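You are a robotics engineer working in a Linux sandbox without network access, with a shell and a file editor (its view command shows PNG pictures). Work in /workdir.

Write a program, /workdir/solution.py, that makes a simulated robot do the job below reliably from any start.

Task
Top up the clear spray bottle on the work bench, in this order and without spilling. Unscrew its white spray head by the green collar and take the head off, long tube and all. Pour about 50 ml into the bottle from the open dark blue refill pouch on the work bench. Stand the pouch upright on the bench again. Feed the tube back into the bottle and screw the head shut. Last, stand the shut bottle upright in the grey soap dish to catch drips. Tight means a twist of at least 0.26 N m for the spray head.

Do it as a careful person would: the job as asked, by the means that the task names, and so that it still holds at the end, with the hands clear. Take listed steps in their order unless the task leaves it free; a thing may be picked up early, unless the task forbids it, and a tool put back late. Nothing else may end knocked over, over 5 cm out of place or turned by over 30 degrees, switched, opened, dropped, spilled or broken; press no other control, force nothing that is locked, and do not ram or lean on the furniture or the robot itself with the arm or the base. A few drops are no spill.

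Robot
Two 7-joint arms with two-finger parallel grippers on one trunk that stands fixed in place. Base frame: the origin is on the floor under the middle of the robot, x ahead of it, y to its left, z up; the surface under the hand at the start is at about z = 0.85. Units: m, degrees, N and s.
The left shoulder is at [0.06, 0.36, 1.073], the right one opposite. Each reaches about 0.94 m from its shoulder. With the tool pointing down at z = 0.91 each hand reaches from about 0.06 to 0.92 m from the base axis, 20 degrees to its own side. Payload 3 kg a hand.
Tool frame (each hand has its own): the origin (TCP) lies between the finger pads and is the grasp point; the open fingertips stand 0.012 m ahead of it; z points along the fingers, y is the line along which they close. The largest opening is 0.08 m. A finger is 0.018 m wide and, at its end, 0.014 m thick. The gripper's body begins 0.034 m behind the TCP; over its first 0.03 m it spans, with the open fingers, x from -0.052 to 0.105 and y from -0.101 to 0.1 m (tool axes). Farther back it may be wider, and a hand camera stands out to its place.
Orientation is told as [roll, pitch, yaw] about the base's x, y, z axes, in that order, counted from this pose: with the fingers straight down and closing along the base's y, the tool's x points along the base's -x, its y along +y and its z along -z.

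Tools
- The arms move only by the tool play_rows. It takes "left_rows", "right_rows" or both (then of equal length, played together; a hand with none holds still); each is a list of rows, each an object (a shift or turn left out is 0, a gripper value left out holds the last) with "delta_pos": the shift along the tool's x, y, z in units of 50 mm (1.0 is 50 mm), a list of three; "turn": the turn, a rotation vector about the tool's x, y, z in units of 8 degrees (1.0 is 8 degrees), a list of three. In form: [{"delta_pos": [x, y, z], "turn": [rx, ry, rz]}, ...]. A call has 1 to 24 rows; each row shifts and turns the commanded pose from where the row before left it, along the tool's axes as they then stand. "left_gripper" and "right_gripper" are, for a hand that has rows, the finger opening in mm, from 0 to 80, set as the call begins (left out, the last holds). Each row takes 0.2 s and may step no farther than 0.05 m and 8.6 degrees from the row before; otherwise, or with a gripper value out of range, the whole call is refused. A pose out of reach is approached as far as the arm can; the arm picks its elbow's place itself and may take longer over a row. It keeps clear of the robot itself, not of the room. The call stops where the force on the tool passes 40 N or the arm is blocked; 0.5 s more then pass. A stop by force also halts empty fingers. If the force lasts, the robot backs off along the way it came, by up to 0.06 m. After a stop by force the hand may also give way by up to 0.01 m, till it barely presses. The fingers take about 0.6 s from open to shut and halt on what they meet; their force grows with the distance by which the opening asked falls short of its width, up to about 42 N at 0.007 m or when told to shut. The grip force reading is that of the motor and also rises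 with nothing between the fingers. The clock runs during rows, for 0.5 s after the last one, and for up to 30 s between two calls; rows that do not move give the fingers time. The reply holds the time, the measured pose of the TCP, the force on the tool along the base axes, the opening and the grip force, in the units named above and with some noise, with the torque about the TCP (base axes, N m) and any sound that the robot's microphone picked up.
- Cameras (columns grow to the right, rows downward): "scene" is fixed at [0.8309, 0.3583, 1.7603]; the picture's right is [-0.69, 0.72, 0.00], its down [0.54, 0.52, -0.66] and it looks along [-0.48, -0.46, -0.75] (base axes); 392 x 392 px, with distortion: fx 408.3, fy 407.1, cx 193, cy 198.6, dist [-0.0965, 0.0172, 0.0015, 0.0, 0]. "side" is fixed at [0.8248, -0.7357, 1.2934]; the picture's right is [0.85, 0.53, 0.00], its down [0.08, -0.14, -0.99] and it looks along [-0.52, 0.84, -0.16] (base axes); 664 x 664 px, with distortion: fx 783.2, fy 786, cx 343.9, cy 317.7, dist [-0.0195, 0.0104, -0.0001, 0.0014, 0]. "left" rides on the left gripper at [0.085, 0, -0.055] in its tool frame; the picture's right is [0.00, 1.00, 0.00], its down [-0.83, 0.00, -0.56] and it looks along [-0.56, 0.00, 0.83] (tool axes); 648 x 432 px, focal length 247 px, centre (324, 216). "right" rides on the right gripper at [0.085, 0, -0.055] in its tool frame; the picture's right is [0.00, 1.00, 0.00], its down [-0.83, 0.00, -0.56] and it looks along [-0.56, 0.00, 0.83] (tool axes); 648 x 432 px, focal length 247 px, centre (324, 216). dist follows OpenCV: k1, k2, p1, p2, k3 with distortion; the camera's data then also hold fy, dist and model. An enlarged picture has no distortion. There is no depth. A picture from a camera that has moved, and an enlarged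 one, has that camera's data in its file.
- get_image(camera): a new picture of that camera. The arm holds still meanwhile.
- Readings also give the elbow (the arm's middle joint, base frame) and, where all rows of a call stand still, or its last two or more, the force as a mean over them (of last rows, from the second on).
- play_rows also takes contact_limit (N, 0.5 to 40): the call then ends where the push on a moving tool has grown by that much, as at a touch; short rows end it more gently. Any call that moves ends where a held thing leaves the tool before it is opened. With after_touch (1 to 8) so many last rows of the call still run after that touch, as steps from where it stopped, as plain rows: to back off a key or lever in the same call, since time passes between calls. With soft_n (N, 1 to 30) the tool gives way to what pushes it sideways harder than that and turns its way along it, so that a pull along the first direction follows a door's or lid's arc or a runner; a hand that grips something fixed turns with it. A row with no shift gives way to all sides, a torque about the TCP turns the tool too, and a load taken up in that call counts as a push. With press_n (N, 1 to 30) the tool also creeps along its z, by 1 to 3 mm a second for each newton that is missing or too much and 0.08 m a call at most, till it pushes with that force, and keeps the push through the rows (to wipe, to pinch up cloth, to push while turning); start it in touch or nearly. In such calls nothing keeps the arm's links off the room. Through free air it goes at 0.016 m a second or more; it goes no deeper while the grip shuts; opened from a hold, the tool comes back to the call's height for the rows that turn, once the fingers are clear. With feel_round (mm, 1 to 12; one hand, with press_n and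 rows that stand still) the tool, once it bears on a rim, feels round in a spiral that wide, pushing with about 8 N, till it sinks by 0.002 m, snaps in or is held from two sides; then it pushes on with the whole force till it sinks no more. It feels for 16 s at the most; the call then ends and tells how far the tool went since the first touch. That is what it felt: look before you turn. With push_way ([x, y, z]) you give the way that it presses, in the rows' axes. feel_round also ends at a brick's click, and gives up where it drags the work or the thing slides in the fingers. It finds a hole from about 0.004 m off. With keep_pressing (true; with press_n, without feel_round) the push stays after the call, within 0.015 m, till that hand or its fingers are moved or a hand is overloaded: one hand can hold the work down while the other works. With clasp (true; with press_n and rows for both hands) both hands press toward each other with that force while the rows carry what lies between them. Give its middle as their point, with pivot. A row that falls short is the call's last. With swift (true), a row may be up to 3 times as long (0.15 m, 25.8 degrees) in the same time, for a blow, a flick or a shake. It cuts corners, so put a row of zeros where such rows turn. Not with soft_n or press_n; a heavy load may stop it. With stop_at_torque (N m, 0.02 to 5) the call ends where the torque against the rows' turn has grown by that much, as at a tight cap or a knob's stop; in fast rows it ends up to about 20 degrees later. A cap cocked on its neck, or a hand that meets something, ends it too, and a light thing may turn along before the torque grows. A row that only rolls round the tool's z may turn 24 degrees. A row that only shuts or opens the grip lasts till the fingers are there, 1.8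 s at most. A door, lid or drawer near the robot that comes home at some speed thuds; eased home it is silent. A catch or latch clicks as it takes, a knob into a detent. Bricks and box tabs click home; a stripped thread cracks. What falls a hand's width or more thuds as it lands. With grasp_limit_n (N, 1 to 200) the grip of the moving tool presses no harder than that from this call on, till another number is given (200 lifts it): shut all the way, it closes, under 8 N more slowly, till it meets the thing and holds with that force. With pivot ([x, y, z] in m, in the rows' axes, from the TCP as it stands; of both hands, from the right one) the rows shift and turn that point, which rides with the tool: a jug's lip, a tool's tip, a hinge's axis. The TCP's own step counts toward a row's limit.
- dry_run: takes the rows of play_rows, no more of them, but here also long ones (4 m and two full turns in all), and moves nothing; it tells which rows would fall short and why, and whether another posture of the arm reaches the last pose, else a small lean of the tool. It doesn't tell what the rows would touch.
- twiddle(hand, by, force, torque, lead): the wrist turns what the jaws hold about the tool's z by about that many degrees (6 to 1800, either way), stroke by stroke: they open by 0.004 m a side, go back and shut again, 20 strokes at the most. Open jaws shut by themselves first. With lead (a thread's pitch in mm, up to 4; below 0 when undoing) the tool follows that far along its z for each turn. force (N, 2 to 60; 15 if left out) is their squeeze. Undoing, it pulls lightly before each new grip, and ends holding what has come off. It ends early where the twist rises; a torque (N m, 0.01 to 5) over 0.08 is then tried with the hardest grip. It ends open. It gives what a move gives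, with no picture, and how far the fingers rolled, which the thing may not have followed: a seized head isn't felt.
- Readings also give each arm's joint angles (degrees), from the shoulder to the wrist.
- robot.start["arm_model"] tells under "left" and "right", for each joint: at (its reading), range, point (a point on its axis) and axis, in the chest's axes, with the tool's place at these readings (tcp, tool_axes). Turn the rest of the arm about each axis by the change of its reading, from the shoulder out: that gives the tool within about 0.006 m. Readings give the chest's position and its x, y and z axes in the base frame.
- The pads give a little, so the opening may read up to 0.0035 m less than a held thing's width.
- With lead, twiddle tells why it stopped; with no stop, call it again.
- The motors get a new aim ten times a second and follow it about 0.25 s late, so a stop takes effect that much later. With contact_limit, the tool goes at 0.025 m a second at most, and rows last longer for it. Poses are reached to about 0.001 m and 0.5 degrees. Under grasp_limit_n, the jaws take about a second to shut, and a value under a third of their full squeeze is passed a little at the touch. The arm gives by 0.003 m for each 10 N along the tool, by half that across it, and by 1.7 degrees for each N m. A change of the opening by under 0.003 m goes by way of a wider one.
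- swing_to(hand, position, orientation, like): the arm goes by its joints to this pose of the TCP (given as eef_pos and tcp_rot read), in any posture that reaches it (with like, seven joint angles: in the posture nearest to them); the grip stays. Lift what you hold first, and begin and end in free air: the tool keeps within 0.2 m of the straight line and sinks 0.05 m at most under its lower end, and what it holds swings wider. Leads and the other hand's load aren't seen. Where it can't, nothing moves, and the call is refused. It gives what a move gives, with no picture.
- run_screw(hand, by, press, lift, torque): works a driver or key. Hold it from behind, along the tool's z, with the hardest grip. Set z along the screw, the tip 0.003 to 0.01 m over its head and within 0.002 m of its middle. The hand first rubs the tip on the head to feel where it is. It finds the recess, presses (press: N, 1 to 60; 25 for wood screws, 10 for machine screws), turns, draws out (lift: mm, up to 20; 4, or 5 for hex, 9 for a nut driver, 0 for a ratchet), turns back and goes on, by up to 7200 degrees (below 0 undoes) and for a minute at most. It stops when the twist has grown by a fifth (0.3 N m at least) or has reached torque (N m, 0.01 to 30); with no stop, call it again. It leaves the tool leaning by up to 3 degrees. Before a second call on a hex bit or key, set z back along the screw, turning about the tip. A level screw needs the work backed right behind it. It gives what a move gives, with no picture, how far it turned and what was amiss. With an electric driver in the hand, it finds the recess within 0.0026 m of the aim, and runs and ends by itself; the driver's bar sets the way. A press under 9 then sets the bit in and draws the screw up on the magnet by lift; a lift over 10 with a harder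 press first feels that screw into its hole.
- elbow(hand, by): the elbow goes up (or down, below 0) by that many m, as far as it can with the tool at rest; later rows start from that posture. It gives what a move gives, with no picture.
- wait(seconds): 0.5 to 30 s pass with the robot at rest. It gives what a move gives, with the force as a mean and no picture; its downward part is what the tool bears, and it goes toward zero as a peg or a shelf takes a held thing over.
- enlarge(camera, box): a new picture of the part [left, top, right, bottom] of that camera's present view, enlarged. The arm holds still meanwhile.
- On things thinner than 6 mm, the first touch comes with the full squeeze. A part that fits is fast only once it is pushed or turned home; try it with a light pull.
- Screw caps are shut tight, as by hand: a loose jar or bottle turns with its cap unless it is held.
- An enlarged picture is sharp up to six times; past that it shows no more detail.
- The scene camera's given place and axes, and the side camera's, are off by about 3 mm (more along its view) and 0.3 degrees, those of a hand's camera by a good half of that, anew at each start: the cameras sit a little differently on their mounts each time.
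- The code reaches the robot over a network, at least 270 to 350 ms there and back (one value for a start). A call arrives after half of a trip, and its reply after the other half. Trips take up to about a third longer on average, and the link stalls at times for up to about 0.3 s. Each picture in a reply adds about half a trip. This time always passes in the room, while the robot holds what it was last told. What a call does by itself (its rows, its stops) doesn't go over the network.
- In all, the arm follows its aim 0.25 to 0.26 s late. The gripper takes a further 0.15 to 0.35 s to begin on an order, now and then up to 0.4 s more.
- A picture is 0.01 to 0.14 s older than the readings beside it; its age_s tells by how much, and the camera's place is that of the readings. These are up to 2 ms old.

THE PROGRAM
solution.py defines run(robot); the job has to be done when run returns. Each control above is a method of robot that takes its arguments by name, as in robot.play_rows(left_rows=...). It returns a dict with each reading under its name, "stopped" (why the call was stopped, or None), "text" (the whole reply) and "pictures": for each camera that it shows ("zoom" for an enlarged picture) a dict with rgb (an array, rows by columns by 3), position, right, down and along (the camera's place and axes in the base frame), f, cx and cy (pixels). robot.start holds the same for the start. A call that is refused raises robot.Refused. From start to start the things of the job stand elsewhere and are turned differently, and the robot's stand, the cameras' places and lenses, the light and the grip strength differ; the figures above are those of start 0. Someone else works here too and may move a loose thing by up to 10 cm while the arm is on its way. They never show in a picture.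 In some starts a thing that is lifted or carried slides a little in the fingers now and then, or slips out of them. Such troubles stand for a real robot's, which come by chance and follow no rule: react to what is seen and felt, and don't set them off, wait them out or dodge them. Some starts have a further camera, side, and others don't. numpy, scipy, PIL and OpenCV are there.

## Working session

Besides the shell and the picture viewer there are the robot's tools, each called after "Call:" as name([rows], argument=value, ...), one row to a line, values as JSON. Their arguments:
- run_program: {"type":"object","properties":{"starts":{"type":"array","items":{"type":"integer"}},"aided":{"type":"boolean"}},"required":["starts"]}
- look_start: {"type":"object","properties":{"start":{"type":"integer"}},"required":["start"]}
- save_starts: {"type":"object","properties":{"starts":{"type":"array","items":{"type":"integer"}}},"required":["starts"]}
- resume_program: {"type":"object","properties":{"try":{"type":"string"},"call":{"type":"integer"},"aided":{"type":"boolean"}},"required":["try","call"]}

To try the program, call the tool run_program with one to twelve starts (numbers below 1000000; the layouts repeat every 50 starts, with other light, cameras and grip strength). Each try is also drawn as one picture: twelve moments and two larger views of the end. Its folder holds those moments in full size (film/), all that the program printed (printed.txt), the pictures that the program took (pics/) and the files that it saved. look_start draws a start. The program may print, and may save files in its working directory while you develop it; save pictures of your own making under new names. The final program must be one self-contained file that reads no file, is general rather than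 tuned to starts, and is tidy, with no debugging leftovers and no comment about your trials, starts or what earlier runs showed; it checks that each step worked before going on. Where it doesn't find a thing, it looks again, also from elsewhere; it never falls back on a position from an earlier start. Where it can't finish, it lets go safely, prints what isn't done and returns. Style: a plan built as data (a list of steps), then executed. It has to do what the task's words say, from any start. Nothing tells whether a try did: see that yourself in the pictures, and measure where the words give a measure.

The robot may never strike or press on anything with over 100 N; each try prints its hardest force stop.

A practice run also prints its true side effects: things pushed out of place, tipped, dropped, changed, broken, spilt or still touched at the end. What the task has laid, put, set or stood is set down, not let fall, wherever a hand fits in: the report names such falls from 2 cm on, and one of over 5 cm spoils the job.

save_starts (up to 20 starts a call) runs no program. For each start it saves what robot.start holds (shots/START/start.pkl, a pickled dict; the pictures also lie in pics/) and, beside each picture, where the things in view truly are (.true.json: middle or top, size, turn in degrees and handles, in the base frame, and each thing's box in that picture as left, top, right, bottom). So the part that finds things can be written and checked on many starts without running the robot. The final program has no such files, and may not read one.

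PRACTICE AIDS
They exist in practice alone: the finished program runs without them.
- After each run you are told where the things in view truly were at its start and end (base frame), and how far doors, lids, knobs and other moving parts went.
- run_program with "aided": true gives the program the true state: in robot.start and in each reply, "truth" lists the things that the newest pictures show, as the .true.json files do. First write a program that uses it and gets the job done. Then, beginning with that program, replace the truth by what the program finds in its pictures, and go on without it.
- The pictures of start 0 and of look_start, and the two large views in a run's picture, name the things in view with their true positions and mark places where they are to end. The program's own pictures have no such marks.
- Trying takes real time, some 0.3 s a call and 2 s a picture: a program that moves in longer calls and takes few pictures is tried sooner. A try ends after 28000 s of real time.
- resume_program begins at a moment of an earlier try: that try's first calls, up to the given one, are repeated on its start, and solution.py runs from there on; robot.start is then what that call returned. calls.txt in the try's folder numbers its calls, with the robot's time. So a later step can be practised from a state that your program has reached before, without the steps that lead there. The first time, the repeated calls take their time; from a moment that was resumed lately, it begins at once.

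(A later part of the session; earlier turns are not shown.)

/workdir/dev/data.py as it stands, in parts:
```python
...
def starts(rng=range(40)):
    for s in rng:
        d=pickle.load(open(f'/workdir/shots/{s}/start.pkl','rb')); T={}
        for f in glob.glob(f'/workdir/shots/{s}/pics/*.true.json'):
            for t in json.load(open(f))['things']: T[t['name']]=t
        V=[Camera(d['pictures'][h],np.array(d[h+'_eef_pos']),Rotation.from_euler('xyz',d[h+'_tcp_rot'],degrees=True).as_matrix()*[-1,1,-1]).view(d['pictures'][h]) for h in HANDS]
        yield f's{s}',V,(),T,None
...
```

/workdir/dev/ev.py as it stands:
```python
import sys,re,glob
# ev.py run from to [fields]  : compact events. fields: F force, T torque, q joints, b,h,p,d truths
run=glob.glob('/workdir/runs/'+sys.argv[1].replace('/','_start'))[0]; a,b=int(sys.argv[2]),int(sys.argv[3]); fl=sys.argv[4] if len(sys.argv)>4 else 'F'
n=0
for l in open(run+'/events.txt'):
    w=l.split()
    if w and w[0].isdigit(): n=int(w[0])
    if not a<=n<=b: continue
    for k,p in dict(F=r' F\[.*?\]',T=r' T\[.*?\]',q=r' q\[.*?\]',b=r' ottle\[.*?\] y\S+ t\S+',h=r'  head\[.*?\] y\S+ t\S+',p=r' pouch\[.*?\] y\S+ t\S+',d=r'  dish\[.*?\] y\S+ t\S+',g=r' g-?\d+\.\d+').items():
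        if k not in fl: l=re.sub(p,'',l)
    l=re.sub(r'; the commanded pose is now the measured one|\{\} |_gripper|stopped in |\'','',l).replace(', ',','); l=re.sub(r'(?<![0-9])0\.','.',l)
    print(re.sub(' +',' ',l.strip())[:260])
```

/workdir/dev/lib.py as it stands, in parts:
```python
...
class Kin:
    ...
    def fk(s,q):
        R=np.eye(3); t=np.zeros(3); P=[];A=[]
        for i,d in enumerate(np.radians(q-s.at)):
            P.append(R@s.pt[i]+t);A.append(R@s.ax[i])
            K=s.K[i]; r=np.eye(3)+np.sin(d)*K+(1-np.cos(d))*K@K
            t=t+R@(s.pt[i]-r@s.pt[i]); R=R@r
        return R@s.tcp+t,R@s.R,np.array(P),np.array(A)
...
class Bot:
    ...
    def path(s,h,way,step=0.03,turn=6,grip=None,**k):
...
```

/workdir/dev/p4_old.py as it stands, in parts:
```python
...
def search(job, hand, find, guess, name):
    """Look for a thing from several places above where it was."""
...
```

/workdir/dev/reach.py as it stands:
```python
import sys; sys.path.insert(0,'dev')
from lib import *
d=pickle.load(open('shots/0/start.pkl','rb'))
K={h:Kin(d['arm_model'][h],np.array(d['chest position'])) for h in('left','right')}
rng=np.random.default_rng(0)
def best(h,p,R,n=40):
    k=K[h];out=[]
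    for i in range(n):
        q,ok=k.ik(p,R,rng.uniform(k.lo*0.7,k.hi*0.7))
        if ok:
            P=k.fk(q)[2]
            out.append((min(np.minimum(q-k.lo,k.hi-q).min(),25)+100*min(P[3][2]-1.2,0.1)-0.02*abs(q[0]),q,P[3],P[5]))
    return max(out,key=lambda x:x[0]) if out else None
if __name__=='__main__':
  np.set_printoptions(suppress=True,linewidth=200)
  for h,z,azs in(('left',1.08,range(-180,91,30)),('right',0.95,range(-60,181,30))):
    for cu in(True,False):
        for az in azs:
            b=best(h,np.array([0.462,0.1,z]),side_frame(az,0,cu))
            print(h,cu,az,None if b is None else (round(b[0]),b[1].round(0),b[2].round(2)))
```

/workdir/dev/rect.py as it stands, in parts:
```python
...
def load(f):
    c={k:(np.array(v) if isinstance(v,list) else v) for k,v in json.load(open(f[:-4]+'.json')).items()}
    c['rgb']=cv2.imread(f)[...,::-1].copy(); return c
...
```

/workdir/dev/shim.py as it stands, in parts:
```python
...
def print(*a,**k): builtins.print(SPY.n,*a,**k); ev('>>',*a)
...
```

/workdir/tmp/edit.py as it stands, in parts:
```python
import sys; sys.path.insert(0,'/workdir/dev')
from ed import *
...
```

View /workdir/runs/024_start6/film.png

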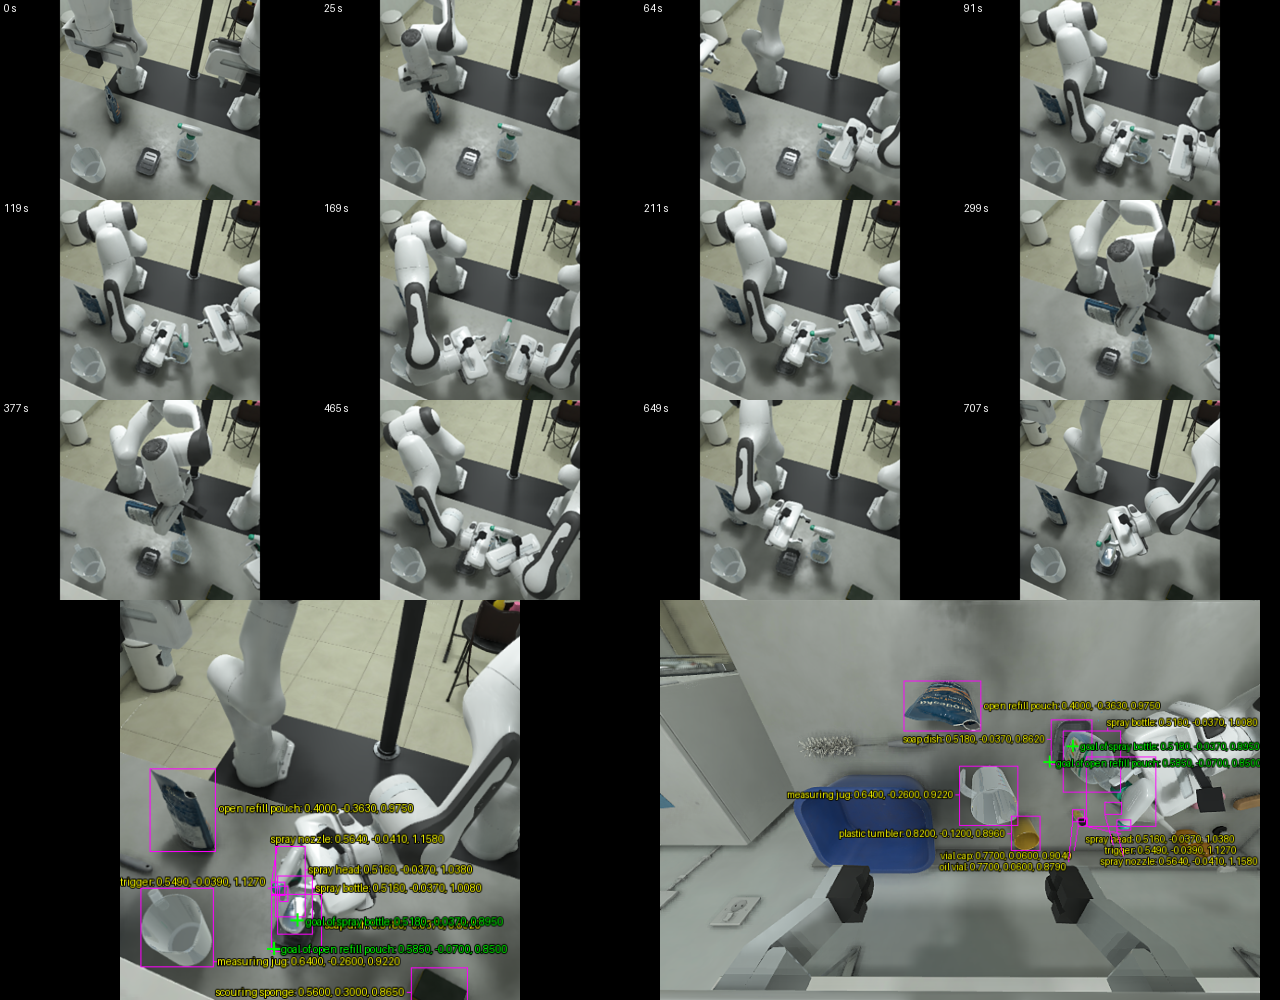

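```bash
cd /workdir; cat dev/reach2.py; sed -n 1,60p dev/lib.py | cut -c1-200
```

```text
import sys; sys.path.insert(0,'dev')
from reach import *
np.set_printoptions(suppress=True,linewidth=200)
def rng_(h,W,z,back):
    s=-1 if h=='left' else 1; k=K[h]; out=[]
    q0,ok=k.ik(np.r_[W,z]-back*hd(s*100),side_frame(s*100),[5,5,0,140,85,92,36],m=8)
    for d in(-5,5):
        q=q0;a=100
        while 0<a<180:
            q1,ok=k.ik(np.r_[W,z]-back*hd(s*(a+d)),side_frame(s*(a+d)),q,m=8)
            if not ok or np.abs(q1-q).max()>15: break
            q=q1;a+=d
        out.append(a)
    return out
for W in [(0.42,0),(0.46,0),(0.5,0),(0.55,0),(0.63,0),(0.46,0.1),(0.5,0.1),(0.55,0.1),(0.63,.1),(0.36,0.15),(0.38,0.21),(0.44,0.36),(0.72,0.0),(0.84,0.1)]:
    print(W,[(h,rng_(h,W,1.08,0),rng_(h,W,1.08,0.08),rng_(h,W,0.96,0.02),rng_(h,W,0.96,0.08)) for h in K])
import time, pickle
import cv2
import numpy as np
from scipy.spatial.transform import Rotation as Rot

R0 = np.diag([-1.0, 1.0, -1.0])
UP = np.array([0, 0, 1.0])
def unit(v): v=np.asarray(v,float); return v/np.linalg.norm(v)
def rot(axis,deg): return Rot.from_rotvec(unit(axis)*np.radians(deg)).as_matrix()
def from_rpy(rpy): return Rot.from_euler('xyz',rpy,degrees=True).as_matrix()@R0
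def to_rpy(R):
    import warnings
    with warnings.catch_warnings():
        warnings.simplefilter('ignore')
        return Rot.from_matrix(R@R0).as_euler('xyz',degrees=True)
def hd(az): return np.array([np.cos(np.radians(az)),np.sin(np.radians(az)),0])
def side_frame(az,dip=0.0,cam_up=True):
    z=hd(az)*np.cos(np.radians(dip))-UP*np.sin(np.radians(dip))
    y=hd(az-90) if cam_up else hd(az+90)
    return np.column_stack([np.cross(y,z),y,z])

class Kin:
    def __init__(s,m,chest):
        s.at=np.array(m['at']); s.lo,s.hi=np.array(m['range']).T
        s.pt=np.array(m['point'])+chest; s.ax=np.array([unit(a) for a in m['axis']])
        s.tcp=np.array(m['tcp'])+chest; s.R=Rot.from_matrix(np.array(m['tool_axes']).T).as_matrix()
        s.K=[np.array([[0,-a[2],a[1]],[a[2],0,-a[0]],[-a[1],a[0],0]]) for a in s.ax]
    def fk(s,q):
        R=np.eye(3); t=np.zeros(3); P=[];A=[]
        for i,d in enumerate(np.radians(q-s.at)):
            P.append(R@s.pt[i]+t);A.append(R@s.ax[i])
            K=s.K[i]; r=np.eye(3)+np.sin(d)*K+(1-np.cos(d))*K@K
            t=t+R@(s.pt[i]-r@s.pt[i]); R=R@r
        return R@s.tcp+t,R@s.R,np.array(P),np.array(A)
    def ik(s,p,R,q,it=60,m=3):
        q=np.array(q,float)
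        for _ in range(it):
            p0,R_,P,A=s.fk(q)
            e=np.r_[p-p0,0.3*Rot.from_matrix(R@R_.T).as_rotvec()]
            if np.linalg.norm(e)<3e-4: return q,True
            J=np.vstack([np.cross(A,p0-P).T,0.3*A.T])
            dq=np.degrees(J.T@np.linalg.solve(J@J.T+1e-4*np.eye(6),e))
            q=np.clip(q+dq*min(1,20/np.abs(dq).max()),s.lo+m,s.hi-m)
        return q,False

class Bot:
    def __init__(s,robot):
        s.r=robot; s.last=robot.start
        s.cmd={h:s.pose(h) for h in('left','right')}
    def pose(s,h): return np.array(s.last[h+'_eef_pos']),from_rpy(s.last[h+'_tcp_rot'])
    def q(s,h): return np.array(s.last[h+'_joint angles'])
    def call(s,name,**k):
        r=getattr(s.r,name)(**k)
        if 'left_eef_pos' in r: s.last=r
        return r
    def rows(s,h,way,step=0.03,turn=6):
        p,R=s.cmd[h]; out=[]
        for p1,R1 in way:
            rv=Rot.from_matrix(R.T@R1).as_rotvec()
            n=max(1,int(np.ceil(max(np.linalg.norm(p1-p)/step,np.degrees(np.linalg.norm(rv))/turn)-1e-6)))
```

```bash
cd /workdir; for d in runs/024_* runs/020_*; do echo -n "$d: "; awk '/== take_pouch/{f=1;n=0} f&&/^[0-9]+ [0-9.]+ /{n++; if(n==2||n==3){match($0,/R \[[^]]*\]/); a=substr($0,RSTART,RLENGTH); match($0,/q\[[^]]*\]/); printf "%s %s  ", a, substr($0,RSTART,RLENGTH)} if(n==3){exit}}' $d/events.txt; echo; done; python3 -c "
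import pickle
d=pickle.load(open('shots/0/start.pkl','rb'))
print([j['range'] for j in d['arm_model']['right']['joints']] if 'joints' in d['arm_model']['right'] else d['arm_model']['right'])"
```

```text
runs/024_start10: R [0.3793, -0.5098, 1.0793] q[11, 10, -68, 133, 56, 126, 28]  R [0.3903, -0.4306, 1.0816] q[18, -13, -64, 146, 56, 104, 39]  
runs/024_start11: R [0.3805, -0.5158, 1.0816] q[42, -37, -93, 137, 37, 96, 53]  R [0.3917, -0.4352, 1.082] q[36, -36, -80, 147, 43, 88, 51]  
runs/024_start12: R [0.3699, -0.4698, 1.0815] q[32, -26, -82, 144, 44, 99, 45]  R [0.3842, -0.3906, 1.0819] q[26, -29, -67, 153, 51, 90, 46]  
runs/024_start13: R [0.3848, -0.5114, 1.0822] q[48, -20, -100, 135, 45, 106, 43]  R [0.3965, -0.4321, 1.0829] q[31, -17, -75, 145, 53, 101, 41]  
runs/024_start14: R [0.3772, -0.5083, 1.081] q[12, 7, -69, 135, 55, 123, 29]  R [0.3903, -0.4289, 1.0818] q[17, -14, -62, 147, 56, 103, 39]  
runs/024_start15: R [0.3663, -0.5061, 1.0829] q[29, -12, -86, 140, 50, 109, 39]  R [0.3933, -0.4288, 1.0833] q[25, -17, -70, 146, 54, 101, 41]  
runs/024_start18: R [0.3832, -0.5072, 1.0821] q[16, 12, -73, 133, 56, 127, 27]  R [0.3957, -0.4284, 1.0821] q[24, -15, -69, 146, 55, 102, 40]  
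runs/024_start3: R [0.3731, -0.5128, 1.0815] q[43, -15, -97, 137, 47, 109, 40]  R [0.3887, -0.4345, 1.0812] q[23, -17, -69, 147, 54, 100, 41]  
runs/024_start4: R [0.3814, -0.5102, 1.0823] q[47, -18, -99, 136, 46, 107, 42]  R [0.3928, -0.4309, 1.0821] q[27, -17, -72, 146, 53, 101, 41]  
runs/024_start6: R [0.3778, -0.488, 1.0833] q[35, -15, -87, 140, 49, 107, 40]  R [0.393, -0.4104, 1.0832] q[24, -22, -67, 150, 54, 95, 43]  
runs/024_start8: R [0.3903, -0.5101, 1.081] q[15, 14, -72, 131, 58, 129, 26]  R [0.4025, -0.4344, 1.0831] q[27, -12, -72, 144, 56, 104, 39]  
runs/024_start9: R [0.3819, -0.4326, 1.0833] q[31, -28, -76, 148, 47, 94, 46]  R [0.3949, -0.3526, 1.0821] q[30, -32, -64, 156, 55, 84, 46]  
runs/020_start0: R [0.38, -0.5091, 1.0839] q[42, -23, -94, 137, 44, 103, 45]  R [0.3919, -0.431, 1.0823] q[30, -23, -74, 147, 51, 96, 44]  
runs/020_start1: R [0.379, -0.5072, 1.0824] q[45, -14, -98, 137, 48, 109, 40]  R [0.3925, -0.4296, 1.0825] q[25, -18, -70, 147, 54, 100, 41]  
runs/020_start12: R [0.3722, -0.4702, 1.0831] q[33, -24, -83, 143, 45, 101, 45]  R [0.3849, -0.3925, 1.0817] q[27, -28, -68, 153, 51, 91, 45]  
runs/020_start16: R [0.5436, -0.5121, 1.083] q[-19, 21, -25, 112, 72, 120, 40]  R [0.5551, -0.4321, 1.0823] q[-13, 15, -22, 121, 75, 111, 41]  
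runs/020_start18: R [0.3756, -0.5087, 1.0839] q[42, -12, -97, 137, 49, 110, 39]  R [0.3931, -0.429, 1.0822] q[23, -18, -68, 148, 54, 99, 41]  
runs/020_start2: R [0.3779, -0.511, 1.0818] q[17, 12, -75, 133, 56, 127, 27]  R [0.3915, -0.4321, 1.082] q[20, -14, -66, 146, 55, 103, 39]  
runs/020_start20: R [0.3664, -0.51, 1.0819] q[-2, 1, -56, 138, 54, 119, 32]  R [0.3904, -0.4337, 1.0818] q[2, -8, -49, 145, 57, 109, 36]  
runs/020_start23: R [0.4809, -0.51, 1.0819] q[-20, 12, -28, 124, 67, 117, 37]  R [0.5029, -0.4322, 1.0825] q[-14, 8, -24, 130, 71, 111, 38]  
runs/020_start25: R [0.3777, -0.512, 1.081] q[41, -36, -92, 138, 37, 96, 52]  R [0.3906, -0.4359, 1.0809] q[36, -36, -80, 148, 44, 88, 51]  
runs/020_start37: R [0.3303, -0.4876, 1.0823] q[13, -19, -72, 146, 44, 107, 40]  R [0.3533, -0.4103, 1.0822] q[12, -25, -60, 154, 50, 98, 43]  
{'at': [11.21, -17.49, 8.71, 90.07, 2.73, 107.21, 20.33], 'range': [[-164.0, 164.0], [-99.0, 99.0], [-164.0, 164.0], [6.0, 174.0], [-164.0, 164.0], [-33.0, 179.0], [-209.0, 119.0]], 'point': [[0.06, -0.36, 0.0], [0.06, -0.36, 0.0], [-0.0332, -0.3785, 0.3014], [0.0407, -0.3511, 0.3259], [0.3604, -0.2284, 0.5183], [0.3604, -0.2284, 0.5183], [0.4429, -0.1979, 0.4113]], 'axis': [[0.0, 0.0, 1.0], [-0.1944, 0.9809, 0.0], [-0.2948, -0.0584, 0.9538], [-0.3338, 0.9416, -0.0455], [0.8957, 0.3318, 0.296], [-0.3474, 0.9377, 0.0], [0.0, 0.0, -1.0]], 'slides': [False, False, False, False, False, False, False], 'tcp': [0.4429, -0.1979, 0.3113], 'tool_axes': [[-1.0, -0.0001, 0.0], [-0.0001, 1.0, 0.0], [0.0, 0.0, -1.0]]}
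```

```bash
cd /workdir; cat dev/slides.py; cat dev/ed.py; python3 - <<'E'
import glob,re,numpy as np
for d in sorted(glob.glob('runs/02[04]_*')):
    first={};out=[]
    last={}
    for l in open(d+'/events.txt'):
        if not l[0].isdigit(): continue
        n=l.split()[0]
        for k in('ottle','pouch',' dish'):
            m=re.search(k+r'\[([^\]]*)\]',l)
            if m:
                p=np.array(eval(m.group(1)))
                hs=[np.array(eval(x)) for x in re.findall(r'[LR] \[([^\]]*)\]',l)]
                if k in last and np.linalg.norm(p[:2]-last[k][:2])>0.004 and all(np.linalg.norm(h[:2]-p[:2])>0.12 for h in hs): out.append((n,k,np.round(p-last[k],3).tolist()))
                last[k]=p
    print(d[5:],out[:8])
E
```

```text
import sys,re,glob,numpy as np
# relative motion of held things, and moves of loose things
for run in sorted(glob.glob('/workdir/runs/'+sys.argv[1])):
    print(run[-11:],end=': '); prev={}; last={}; W={}
    for l in open(run+'/events.txt'):
        T={k:(np.array(eval(p)),float(y),float(t)) for k,p,y,t in re.findall(r'(ottle|head|pouch|dish)(\[.*?\]) y(\S+) t(\S+)',l)}
        if not T: continue
        n=l.split()[0]; near=set()
        for h,p,w,g in re.findall(r'([LR]) (\[.*?\]) F.*? w(\S+) g(\S+)',l):
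            p=np.array(eval(p)); w=float(w); k='pouch' if 0.0005<w<0.02 else 'head' if 0.028<w<0.04 else 'ottle'
            held=float(g)>10
            if held or W.get(h): near|={k,W.get(h)}|({'head','ottle'} if {k,W.get(h)}&{'head','ottle'} else set())
            W[h]=k if held else None
            if held and k in T:
                d=np.linalg.norm(T[k][0]-p)
                if h in prev and abs(d-prev[h])>0.0025: print(f'{n}{h}:{k} slid {1000*(d-prev[h]):.0f} t{T[k][2]:.0f}',end='; ')
                prev[h]=d
            else: prev.pop(h,None)
        for k in T:
            if k in last and k not in near and np.linalg.norm(T[k][0]-last[k][0])>0.006: print(f'{n}:{k} MOVED {np.round(1000*(T[k][0]-last[k][0]))} {T[k][1]-last[k][1]:.0f}deg',end='; ')
            last[k]=T[k]
    print()
def sub(f,a,b,n=1):
    s=open(f).read(); assert s.count(a)>=1,('missing',a[:60]); assert n==0 or s.count(a)==n,('count',s.count(a),a[:60]); open(f,'w').write(s.replace(a,b))
def span(f,a,z,b):
    """replace from the start of a up to (not incl.) z"""
    s=open(f).read(); i=s.index(a); j=s.index(z,i+1) if z else len(s); open(f,'w').write(s[:i]+b+s[j:])
020_start0 []
020_start1 []
020_start12 []
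020_start16 []
020_start18 []
020_start2 []
020_start20 []
020_start23 []
020_start25 []
020_start37 []
024_start10 []
024_start11 []
024_start12 []
024_start13 []
024_start14 []
024_start15 []
024_start18 [('265', 'pouch', [-0.003, -0.003, 0.0]), ('371', 'pouch', [-0.005, -0.001, 0.0])]
024_start3 []
024_start4 []
024_start6 []
024_start8 []
024_start9 [('264', 'pouch', [-0.013, 0.002, 0.003]), ('269', 'pouch', [0.01, 0.001, -0.003]), ('288', 'pouch', [0.002, -0.004, -0.001])]
```

```bash
cd /workdir; python3 dev/slides.py '024*' | cut -c1-600; python3 dev/ev.py 024/9 261 270 qbp | cut -c1-250;  python3 dev/ev.py 024/9 286 290 qbp | cut -c1-250; python3 dev/ev.py 024/18 369 372 qbp | cut -c1-250; python3 dev/ev.py 024/18 264 266 qbp | cut -c1-250
```

```text
024_start10: 52:ottle MOVED [ 2. 12.  0.] 3deg; 52:head MOVED [ 1. 12.  0.] 3deg; 
024_start11: 
024_start12: 
024_start13: 
024_start14: 15R:pouch slid 24 t0; 
024_start15: 
024_start18: 131:head MOVED [11. 11.  2.] 4deg; 133:head MOVED [23. 23. 15.] 5deg; 
/024_start3: 15R:pouch slid 21 t0; 17R:pouch slid 3 t0; 
/024_start4: 193L:head slid 12 t1; 
/024_start6: 33L:head slid 10 t4; 36:ottle MOVED [ 1. 10. -2.] 1deg; 36:head MOVED [ 1. 12. -2.] 1deg; 
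/024_start8: 
/024_start9: 264:pouch MOVED [-13.   2.   3.] 2deg; 269:pouch MOVED [10.  1. -3.] 1deg; 
262 573.4 {right: 80} R [.4475,.1087,.9605] w.0801 q[-33,64,77,127,99,26,4] | ottle[.448,.126,.969] y-90.0 t0 pouch[.402,-.303,.975] y81.0 t0
263 576.5 {right: 0,grasp_limit_n: 35} R [.4475,.1087,.9606] w.0502 q[-33,64,77,127,99,26,4] | ottle[.447,.126,.969] y-90.0 t0 pouch[.402,-.303,.975] y81.0 t0
264 579.3 R [.4379,.1112,.9606] w.0502 q[-30,57,73,136,157,48,-41] | ottle[.446,.126,.969] y-120.0 t0 pouch[.389,-.301,.978] y83.0 t6
265 581.6 L [.4011,.1911,1.0798] w.0795 q[42,-47,-34,174,120,41,22] | ottle[.446,.126,.969] y-120.0 t0 pouch[.39,-.302,.978] y84.0 t6
SEE collar [59] [.445,.127,320.1075,.0005] .47 err [-2.0,2.0] 6
267 585.0 {left: 48} L [.4441,.1267,1.0799] w.0474 q[50,-30,-31,163,135,48,16] | ottle[.447,.126,.969] y-120.0 t0 pouch[.39,-.302,.978] y85.0 t5
268 586.6 {left: 0,grasp_limit_n: 200} L [.4443,.1269,1.0801] w.0325 q[50,-30,-31,163,135,48,16] | ottle[.446,.126,.969] y-120.0 t0 pouch[.39,-.302,.978] y85.0 t5
269 590.6 {stop_at_torque: .18} L [.4453,.1267,1.0797] w.0325 q[54,-3,-50,142,80,95,40] R [.4439,.1099,.9609] w.0502 q[-33,65,77,128,120,26,-16] STOP row 15 (left hand): the torque grew by the amount asked {the right forearm leant on something,up to 
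270 wait L R
286 615.6 R [.4458,.1097,.9605] w.0502 q[-34,68,78,127,100,23,3] | ottle[.446,.126,.969] y-91.0 t1 pouch[.398,-.301,.976] y86.0 t1
287 617.3 {right: 80,grasp_limit_n: 200} R [.4458,.1097,.9605] w.0799 q[-34,68,78,127,100,23,2] | ottle[.446,.128,.969] y-91.0 t0 pouch[.399,-.301,.976] y86.0 t1
288 620.1 R [.4441,.0468,1.0789] w.0799 q[-53,59,97,138,93,20,22] | ottle[.446,.128,.969] y-91.0 t0 pouch[.401,-.305,.975] y79.0 t0
== survey 288
289 625.0 {left: 80} L [.3581,.3798,1.4197] w.08 q[58,-34,-32,87,-15,130,23] | ottle[.446,.128,.969] y-91.0 t0 pouch[.401,-.305,.975] y79.0 t0
369 786.5 R [.4434,.0317,.9608] w.0495 q[-10,19,38,140,111,69,19] | ottle[.443,.05,.969] y-89.0 t0 pouch[.401,-.373,.975] y79.0 t0
370 788.1 {right: 80,grasp_limit_n: 200} R [.4434,.0317,.9608] w.0795 q[-10,19,38,140,111,69,19] | ottle[.444,.05,.969] y-89.0 t0 pouch[.401,-.373,.975] y79.0 t0
371 790.9 R [.4415,-.0316,1.079] w.0795 q[-15,-8,35,148,108,82,38] | ottle[.444,.05,.969] y-89.0 t0 pouch[.396,-.374,.975] y84.0 t0
== survey 371
372 795.7 {left: 80} L [.36,.3798,1.4202] w.0801 q[8,-25,-7,88,-3,126,0] | ottle[.444,.05,.969] y-89.0 t0 pouch[.396,-.374,.975] y84.0 t0
264 562.6 L [.4455,.0535,1.1983] w.0325 q[30,-16,0,160,161,96,14] | ottle[.444,.052,.969] y-88.0 t0 pouch[.404,-.369,.975] y78.0 t0
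265 565.0 R [.4458,-.0266,1.0833] w.0794 q[-20,-8,40,147,109,82,39] | ottle[.444,.052,.969] y-88.0 t0 pouch[.401,-.372,.975] y80.0 t0
266 566.8 {right: 80} R [.4455,-.0251,.9594] w.0794 q[-18,16,38,144,104,74,20] | ottle[.444,.052,.969] y-88.0 t0 pouch[.401,-.372,.975] y81.0 t0
```

```bash
cd /workdir; grep -h "leant" runs/*/events.txt | wc -l; grep "leant" runs/*/events.txt | sed -E 's/^(runs[^:]*):([0-9]+ [0-9.]+).*\{(.the [^}]*)\}.*/\1 \2 \3/' | cut -c1-250; grep "^269 " runs/024_start9/events.txt | cut -c1-700; python3 - <<'E'
import glob,re,collections
C=collections.Counter()
for f in glob.glob('/workdir/runs/02*/events.txt'):
    for l in open(f):
        m=re.findall(r"\{('[^}]*)\} \|",l)
        for x in m: C[re.sub(r'[0-9.]+','N',x)]+=1
print(C)
E
```

```text
12
runs/015_start5/events.txt 22 36.9 'the left wrist leant on something, up to 25 N': ''
runs/022_start12/events.txt 183 403.9 'the right forearm leant on something, up to 8 N': ''
runs/022_start12/events.txt 185 405.7 'the right wrist leant on something, up to 40 N': '', 'stops so far': 1
runs/022_start12/events.txt 188 408.9 'the right wrist leant on something, up to 35 N': '', 'stops so far': 2
runs/022_start12/events.txt 189 410.3 'the right wrist leant on something, up to 9 N': '', 'stops so far': 2
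runs/022_start12/events.txt 191 412.0 'the right wrist leant on something, up to 31 N': '', 'stops so far': 3
runs/022_start12/events.txt 192 413.4 'the right wrist leant on something, up to 10 N': '', 'stops so far': 3
runs/022_start12/events.txt 193 414.7 'the right wrist leant on something, up to 40 N': '', 'hardest press of base, trunk or arm so far': '36 N', 'stops so far': 4
runs/024_start9/events.txt 269 590.6 'the right forearm leant on something, up to 8 N': ''
runs/024_start9/events.txt 272 595.1 'the right forearm leant on something, up to 5 N': ''
runs/024_start9/events.txt 275 599.3 'the right forearm leant on something, up to 4 N': ''
runs/024_start9/events.txt 278 603.6 'the right forearm leant on something, up to 5 N': ''
269 590.6 {'stop_at_torque': 0.18} L [0.4453, 0.1267, 1.0797] F[0.5, 0.7, -1.1] T[-0.02, -0.09, -0.25] w0.0325 g47.3 q[54, -3, -50, 142, 80, 95, 40] R [0.4439, 0.1099, 0.9609] F[-0.5, 0.2, 0.2] T[0.07, -0.1, 0.3] w0.0502 g27.6 q[-33, 65, 77, 128, 120, 26, -16] STOP stopped in row 15 (left hand): the torque grew by the amount asked; the commanded pose is now the measured one {'the right forearm leant on something, up to 8 N': ''} | ottle[0.446, 0.126, 0.97] y-99.0 t1  head[0.446, 0.125, 1.0] y-95.0 t1 pouch[0.4, -0.301, 0.975] y86.0 t0  dish[0.51, 0.009, 0.862] y86.0 t0
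Counter({"'the left tool went since the first touch': [-N, N, -N]": 5, "'the right forearm leant on something, up to N N': ''": 5, "'the right wrist leant on something, up to N N': '', 'stops so far': N": 5, "'the left tool went since the first touch': [N, -N, -N]": 3, "'the left tool went since the first touch': [N, N, -N]": 2, "'the left tool went since the first touch': [-N, -N, -N]": 2, "'stops so far': N": 1, "'the right wrist leant on something, up to N N': '', 'hardest press of base, trunk or arm so far': 'N N', 'stops so far': N": 1, "'the left tool went since the first touch': [N, -N, N]": 1})
```

View /workdir/runs/024_start9/film.png

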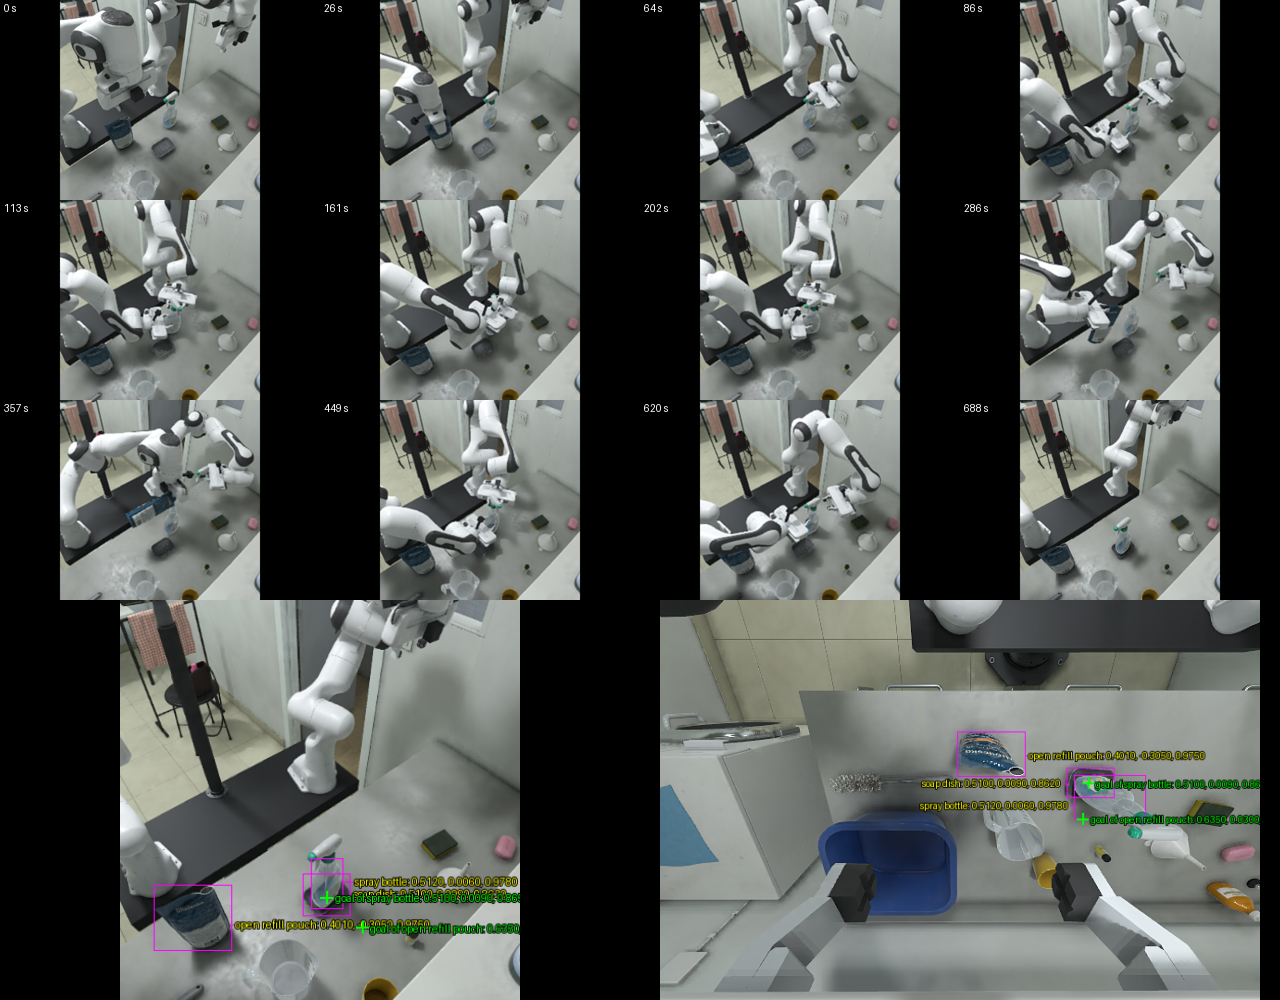

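```bash
cd /workdir; cat dev/reach.py | head -12; cat > dev/t_elbow.py <<'E'
import sys,re,glob,pickle; sys.path.insert(0,'/workdir/dev')
from lib import *
d=pickle.load(open('/workdir/shots/0/start.pkl','rb'))
K={h[0].upper():Kin(d['arm_model'][h],np.array(d['chest position'])) for h in('left','right')}
runs=sorted(glob.glob('/workdir/runs/'+sys.argv[1]))
im=np.full((110*len(runs),1300,3),255,np.uint8)
for i,run in enumerate(runs):
    s=int(run.split('start')[1])%50
    try: dd=pickle.load(open(f'/workdir/shots/{s}/start.pkl','rb')); K={h[0].upper():Kin(dd['arm_model'][h],np.array(dd['chest position'])) for h in('left','right')}
    except: pass
    pts={'L':[],'R':[]}; t=0; y=lambda z:int(110*i+105-(z-1.1)*300)
    for z in(1.1,1.2,1.3,1.4): cv2.line(im,(0,y(z)),(1300,y(z)),(220,220,220) if z>1.1 else (0,0,0))
    for l in open(run+'/events.txt'):
        if l.startswith('=='):
            cv2.line(im,(int(t*1.5),y(1.1)),(int(t*1.5),y(1.42)),(0,200,0)); cv2.putText(im,l.split()[1][:5],(int(t*1.5),y(1.11)),0,0.3,(0,120,0))
        for h,q in re.findall(r'([LR]) \[.*?q(\[.*?\])',l):
            t=float(l.split()[1]); P=K[h].fk(np.array(eval(q)))[2]; pts[h].append((int(t*1.5),y(P[3][2])))
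    for h,c in(('L',(255,0,0)),('R',(0,0,255))): cv2.polylines(im,[np.int32(pts[h])],False,c)
    cv2.putText(im,run[-8:]+' sh%.2f'%K['R'].pt[0][2],(1150,y(1.15)),0,0.4,(0,0,0))
cv2.imwrite('/workdir/tmp/elbow.png',im)
E
python3 dev/t_elbow.py '024*'
```

```text
import sys; sys.path.insert(0,'dev')
from lib import *
d=pickle.load(open('shots/0/start.pkl','rb'))
K={h:Kin(d['arm_model'][h],np.array(d['chest position'])) for h in('left','right')}
rng=np.random.default_rng(0)
def best(h,p,R,n=40):
    k=K[h];out=[]
    for i in range(n):
        q,ok=k.ik(p,R,rng.uniform(k.lo*0.7,k.hi*0.7))
        if ok:
            P=k.fk(q)[2]
            out.append((min(np.minimum(q-k.lo,k.hi-q).min(),25)+100*min(P[3][2]-1.2,0.1)-0.02*abs(q[0]),q,P[3],P[5]))
```

View /workdir/tmp/elbow.png

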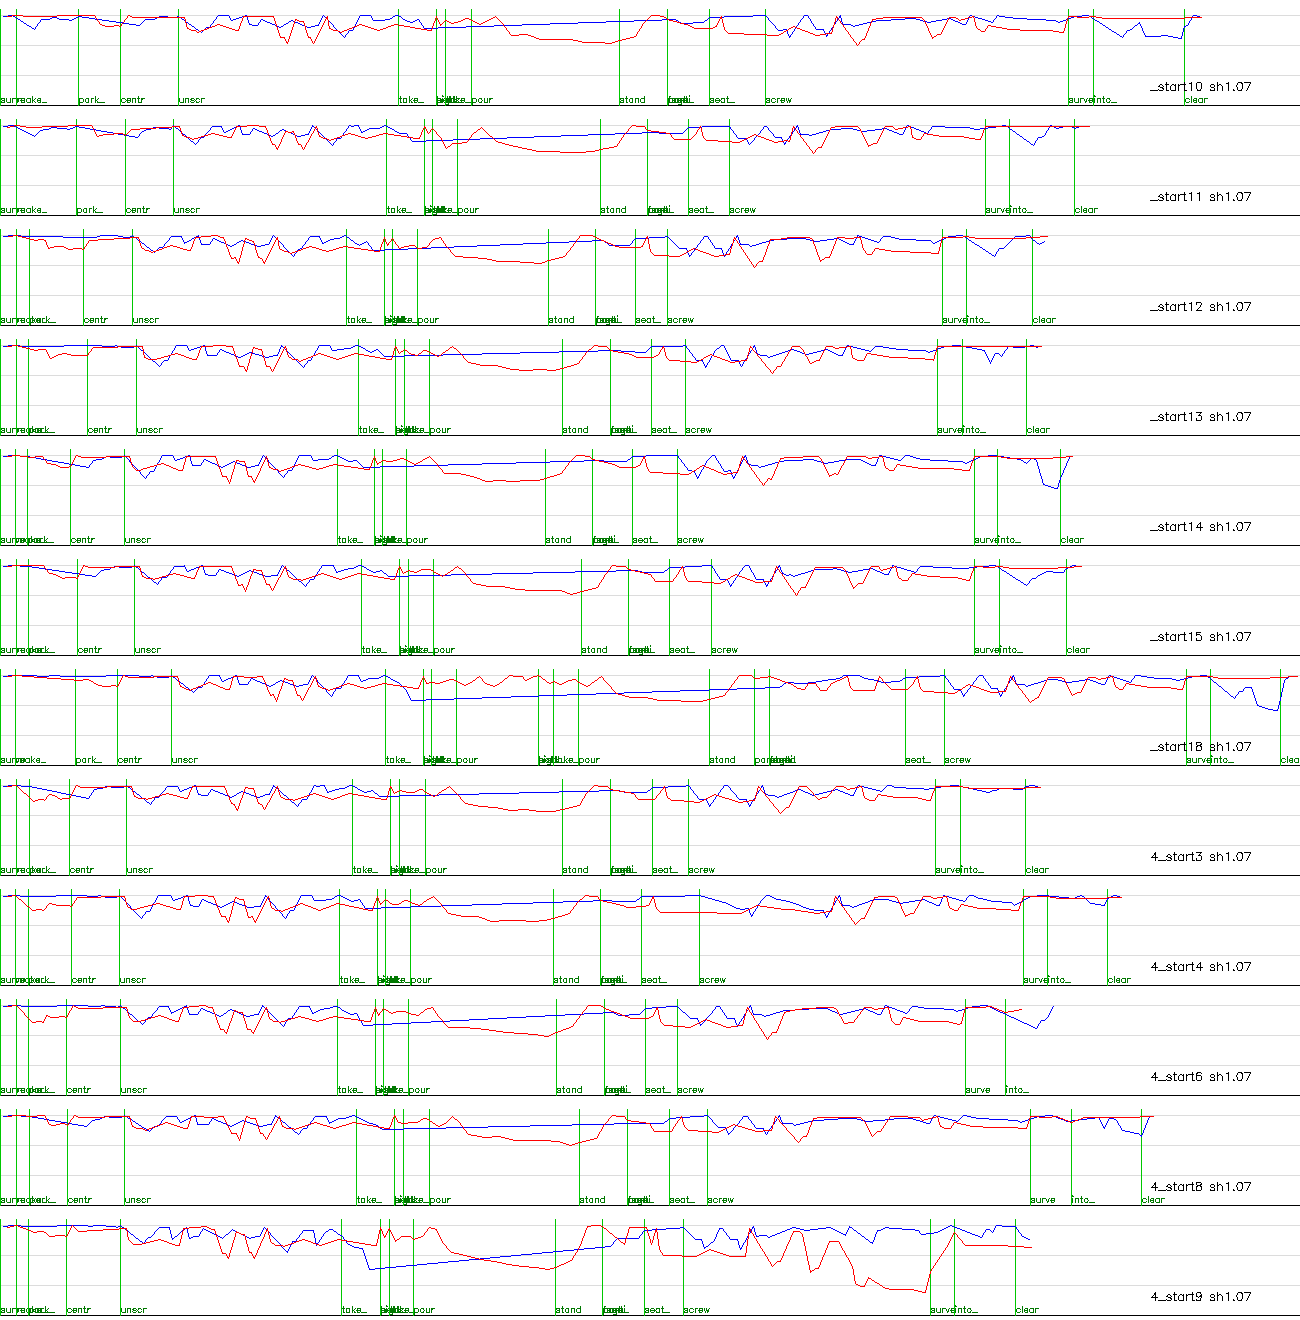

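```bash
cd /workdir; python3 dev/ev.py 024/9 196 262 q | grep -v SEE | cut -c1-200; python3 dev/ev.py 024/9 98 106 q | grep -v SEE | cut -c1-200
```

```text
196 416.6 R [.4885,.0569,1.1088] w.0337 q[-34,29,68,115,60,68,59] |
198 419.9 R [.4097,.0547,1.1086] w.0337 q[-90,19,139,141,163,25,1] |
200 425.4 {contact_limit: 2} L [.4409,.1272,1.284] w.0318 q[38,-45,-7,150,118,25,54] |
201 429.4 L [.4497,.1237,1.1387] w.0318 q[32,-34,-10,160,134,44,30] |
== seat_collar 201
202 430.8 R [.4094,.055,1.109] w.0337 q[-90,19,139,141,164,25,0] |
204 434.2 R [.489,.0551,1.1087] w.0337 q[-33,28,66,115,61,70,59] |
206 437.9 R [.4493,.0444,1.0828] w.0337 q[-49,-6,79,141,117,76,38] |
207 439.8 {right: 80} R [.4494,.046,.9594] w.08 q[-29,32,60,136,106,56,15] |
208 442.3 {right: 80} R [.4489,.1061,.9595] w.08 q[-20,37,58,129,110,50,12] |
209 445.6 {right: 0,grasp_limit_n: 35} R [.4488,.1061,.9596] w.0496 q[-20,37,58,129,110,50,12] |
210 448.6 L [.4483,.1264,1.1043] w.0318 q[33,-30,-12,163,136,49,26] |
211 450.7 {contact_limit: 2.5} L [.4479,.1263,1.0984] w.0318 q[33,-29,-12,163,136,50,25] STOP row 6 (left hand): the force on the tool changed by as much as was asked; the commanded pose now lies on t
212 455.6 {press_n: 4,feel_round: 4,push_way: [-.9999984769132877,.0006763419452625041,.001608953907943786]} L [.4476,.1266,1.0825] w.0318 q[33,-27,-13,164,136,53,23] STOP row 3 (left hand): it sank a
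== screw_shut 212
213 463.4 {stop_at_torque: .18} L [.4519,.127,1.0817] w.0318 q[27,17,-23,117,64,122,37] R [.451,.1062,.96] w.0496 q[-19,38,57,128,103,51,18] |
214 wait L R
215 wait L R
216 467.7 {left: 48,grasp_limit_n: 200} L [.4519,.1269,1.0822] w.0483 q[27,17,-23,117,64,122,37] |
217 469.7 L [.5079,.1827,1.0829] w.0483 q[22,27,-26,104,62,131,36] |
218 472.9 R [.4402,.108,.9597] w.0496 q[-18,33,62,138,159,57,-19] |
219 476.3 L [.4032,.1903,1.0822] w.0483 q[36,-45,-28,174,121,45,26] |
221 479.7 {left: 48} L [.4473,.1256,1.0828] w.0481 q[43,-28,-23,163,136,50,20] |
222 481.6 {left: 0,grasp_limit_n: 200} L [.4478,.1257,1.0829] w.0321 q[43,-28,-23,163,136,50,20] |
223 487.0 {stop_at_torque: .18} L [.4495,.1268,1.0821] w.032 q[40,19,-38,117,66,126,35] R [.4504,.1071,.9597] w.0496 q[-19,38,58,127,102,51,17] |
224 wait L R
225 wait L R
226 491.4 {left: 48,grasp_limit_n: 200} L [.4484,.1255,1.0819] w.0482 q[40,19,-38,117,66,126,35] |
227 493.4 L [.5045,.1825,1.0831] w.0482 q[31,29,-37,104,65,135,34] |
228 495.1 R [.4489,.1076,.9598] w.0496 q[-20,38,59,129,110,50,12] |
229 496.7 {right: 80,grasp_limit_n: 200} R [.4489,.1076,.9598] w.0797 q[-20,38,59,129,110,50,12] |
230 499.7 R [.4478,.0461,1.0805] w.0797 q[-50,-5,80,141,116,75,38] |
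231 502.1 L [.4473,.2056,1.0819] w.0482 q[37,-13,-45,151,79,87,39] |
232 504.0 {left: 80} L [.4486,.2034,.9612] w.0798 q[38,16,-46,147,88,103,21] |
234 507.1 {left: 80} L [.449,.1463,.9614] w.0798 q[42,14,-41,148,95,98,22] |
235 510.8 {left: 0,grasp_limit_n: 35} L [.4491,.1462,.9614] w.0496 q[42,14,-41,148,95,98,22] |
236 512.5 L [.4509,.1466,.961] w.0496 q[41,16,-40,144,91,101,22] |
237 514.9 R [.5051,.0716,1.0805] w.0797 q[-18,45,55,98,51,85,60] |
239 518.3 {right: 48} R [.447,.1281,1.081] w.0479 q[-15,42,58,104,56,77,58] |
240 520.4 {right: 0,grasp_limit_n: 200} R [.4473,.128,1.0812] w.0323 q[-15,42,58,104,56,77,58] |
241 528.7 {stop_at_torque: .18} L [.4383,.1427,.9615] w.0496 q[46,-2,-36,165,128,79,12] R [.4478,.1277,1.0805] w.0323 q[-32,13,81,133,156,44,3] |
242 wait L R
243 wait L R
244 533.0 {right: 48,grasp_limit_n: 200} R [.447,.1275,1.0814] w.0485 q[-33,13,82,134,156,44,4] |
245 535.0 R [.4134,.0561,1.0812] w.0485 q[-66,27,110,146,154,42,-6] |
246 537.0 L [.4442,.1458,.961] w.0496 q[42,5,-38,157,109,87,19] |
247 540.4 R [.5032,.0713,1.0807] w.0485 q[-24,51,63,99,44,80,63] |
249 543.8 {right: 48} R [.4486,.1272,1.0816] w.0482 q[-20,49,66,105,49,72,61] |
250 545.9 {right: 0,grasp_limit_n: 200} R [.4477,.1278,1.0814] w.0325 q[-20,49,66,104,49,72,61] |
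251 552.9 {stop_at_torque: .18} L [.4392,.1437,.9612] w.0493 q[45,-2,-35,165,128,79,12] R [.4493,.1282,1.0806] w.0324 q[-36,29,86,132,157,38,-12] |
252 wait L R
253 wait L R
254 557.2 {right: 48,grasp_limit_n: 200} R [.4477,.128,1.0807] w.0482 q[-36,29,86,132,158,38,-12] |
255 559.2 R [.414,.0557,1.0819] w.0482 q[-61,35,105,145,155,37,-15] |
256 562.1 L [.4484,.1455,.9614] w.0493 q[43,13,-41,148,95,97,22] |
257 563.7 {left: 80,grasp_limit_n: 200} L [.4485,.1453,.9614] w.0795 q[43,14,-41,148,95,98,22] |
258 566.5 L [.4484,.2068,1.0794] w.0795 q[39,-13,-47,150,78,87,40] |
259 568.6 R [.4484,.0475,1.0796] w.0482 q[-53,55,96,137,93,24,24] |
260 570.4 {right: 80} R [.4484,.0506,.9608] w.0801 q[-43,62,78,135,92,28,10] |
262 573.4 {right: 80} R [.4475,.1087,.9605] w.0801 q[-33,64,77,127,99,26,4] |
98 210.8 L [.4036,.1915,1.0806] w.0482 q[45,-48,-37,173,120,39,20] |
99 213.7 R [.4493,.1081,.9598] w.0497 q[6,24,32,130,118,65,18] |
100 216.3 L [.4696,.2033,1.082] w.0482 q[93,-16,-99,137,65,92,43] |
102 219.7 {left: 48} L [.4486,.127,1.0817] w.0482 q[89,-11,-84,141,75,88,41] |
103 221.8 {left: 0,grasp_limit_n: 200} L [.449,.127,1.0819] w.0319 q[89,-11,-84,141,75,88,41] |
104 225.6 {stop_at_torque: .8} L [.448,.1264,1.0826] w.0319 q[64,-34,-44,161,136,41,10] R [.4405,.1107,.9599] w.0497 q[10,19,37,139,163,62,-3] |
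105 227.5 L [.4479,.1261,1.0874] w.0319 q[63,-35,-44,161,136,40,10] |
106 wait L R
== take_head_off 106
```

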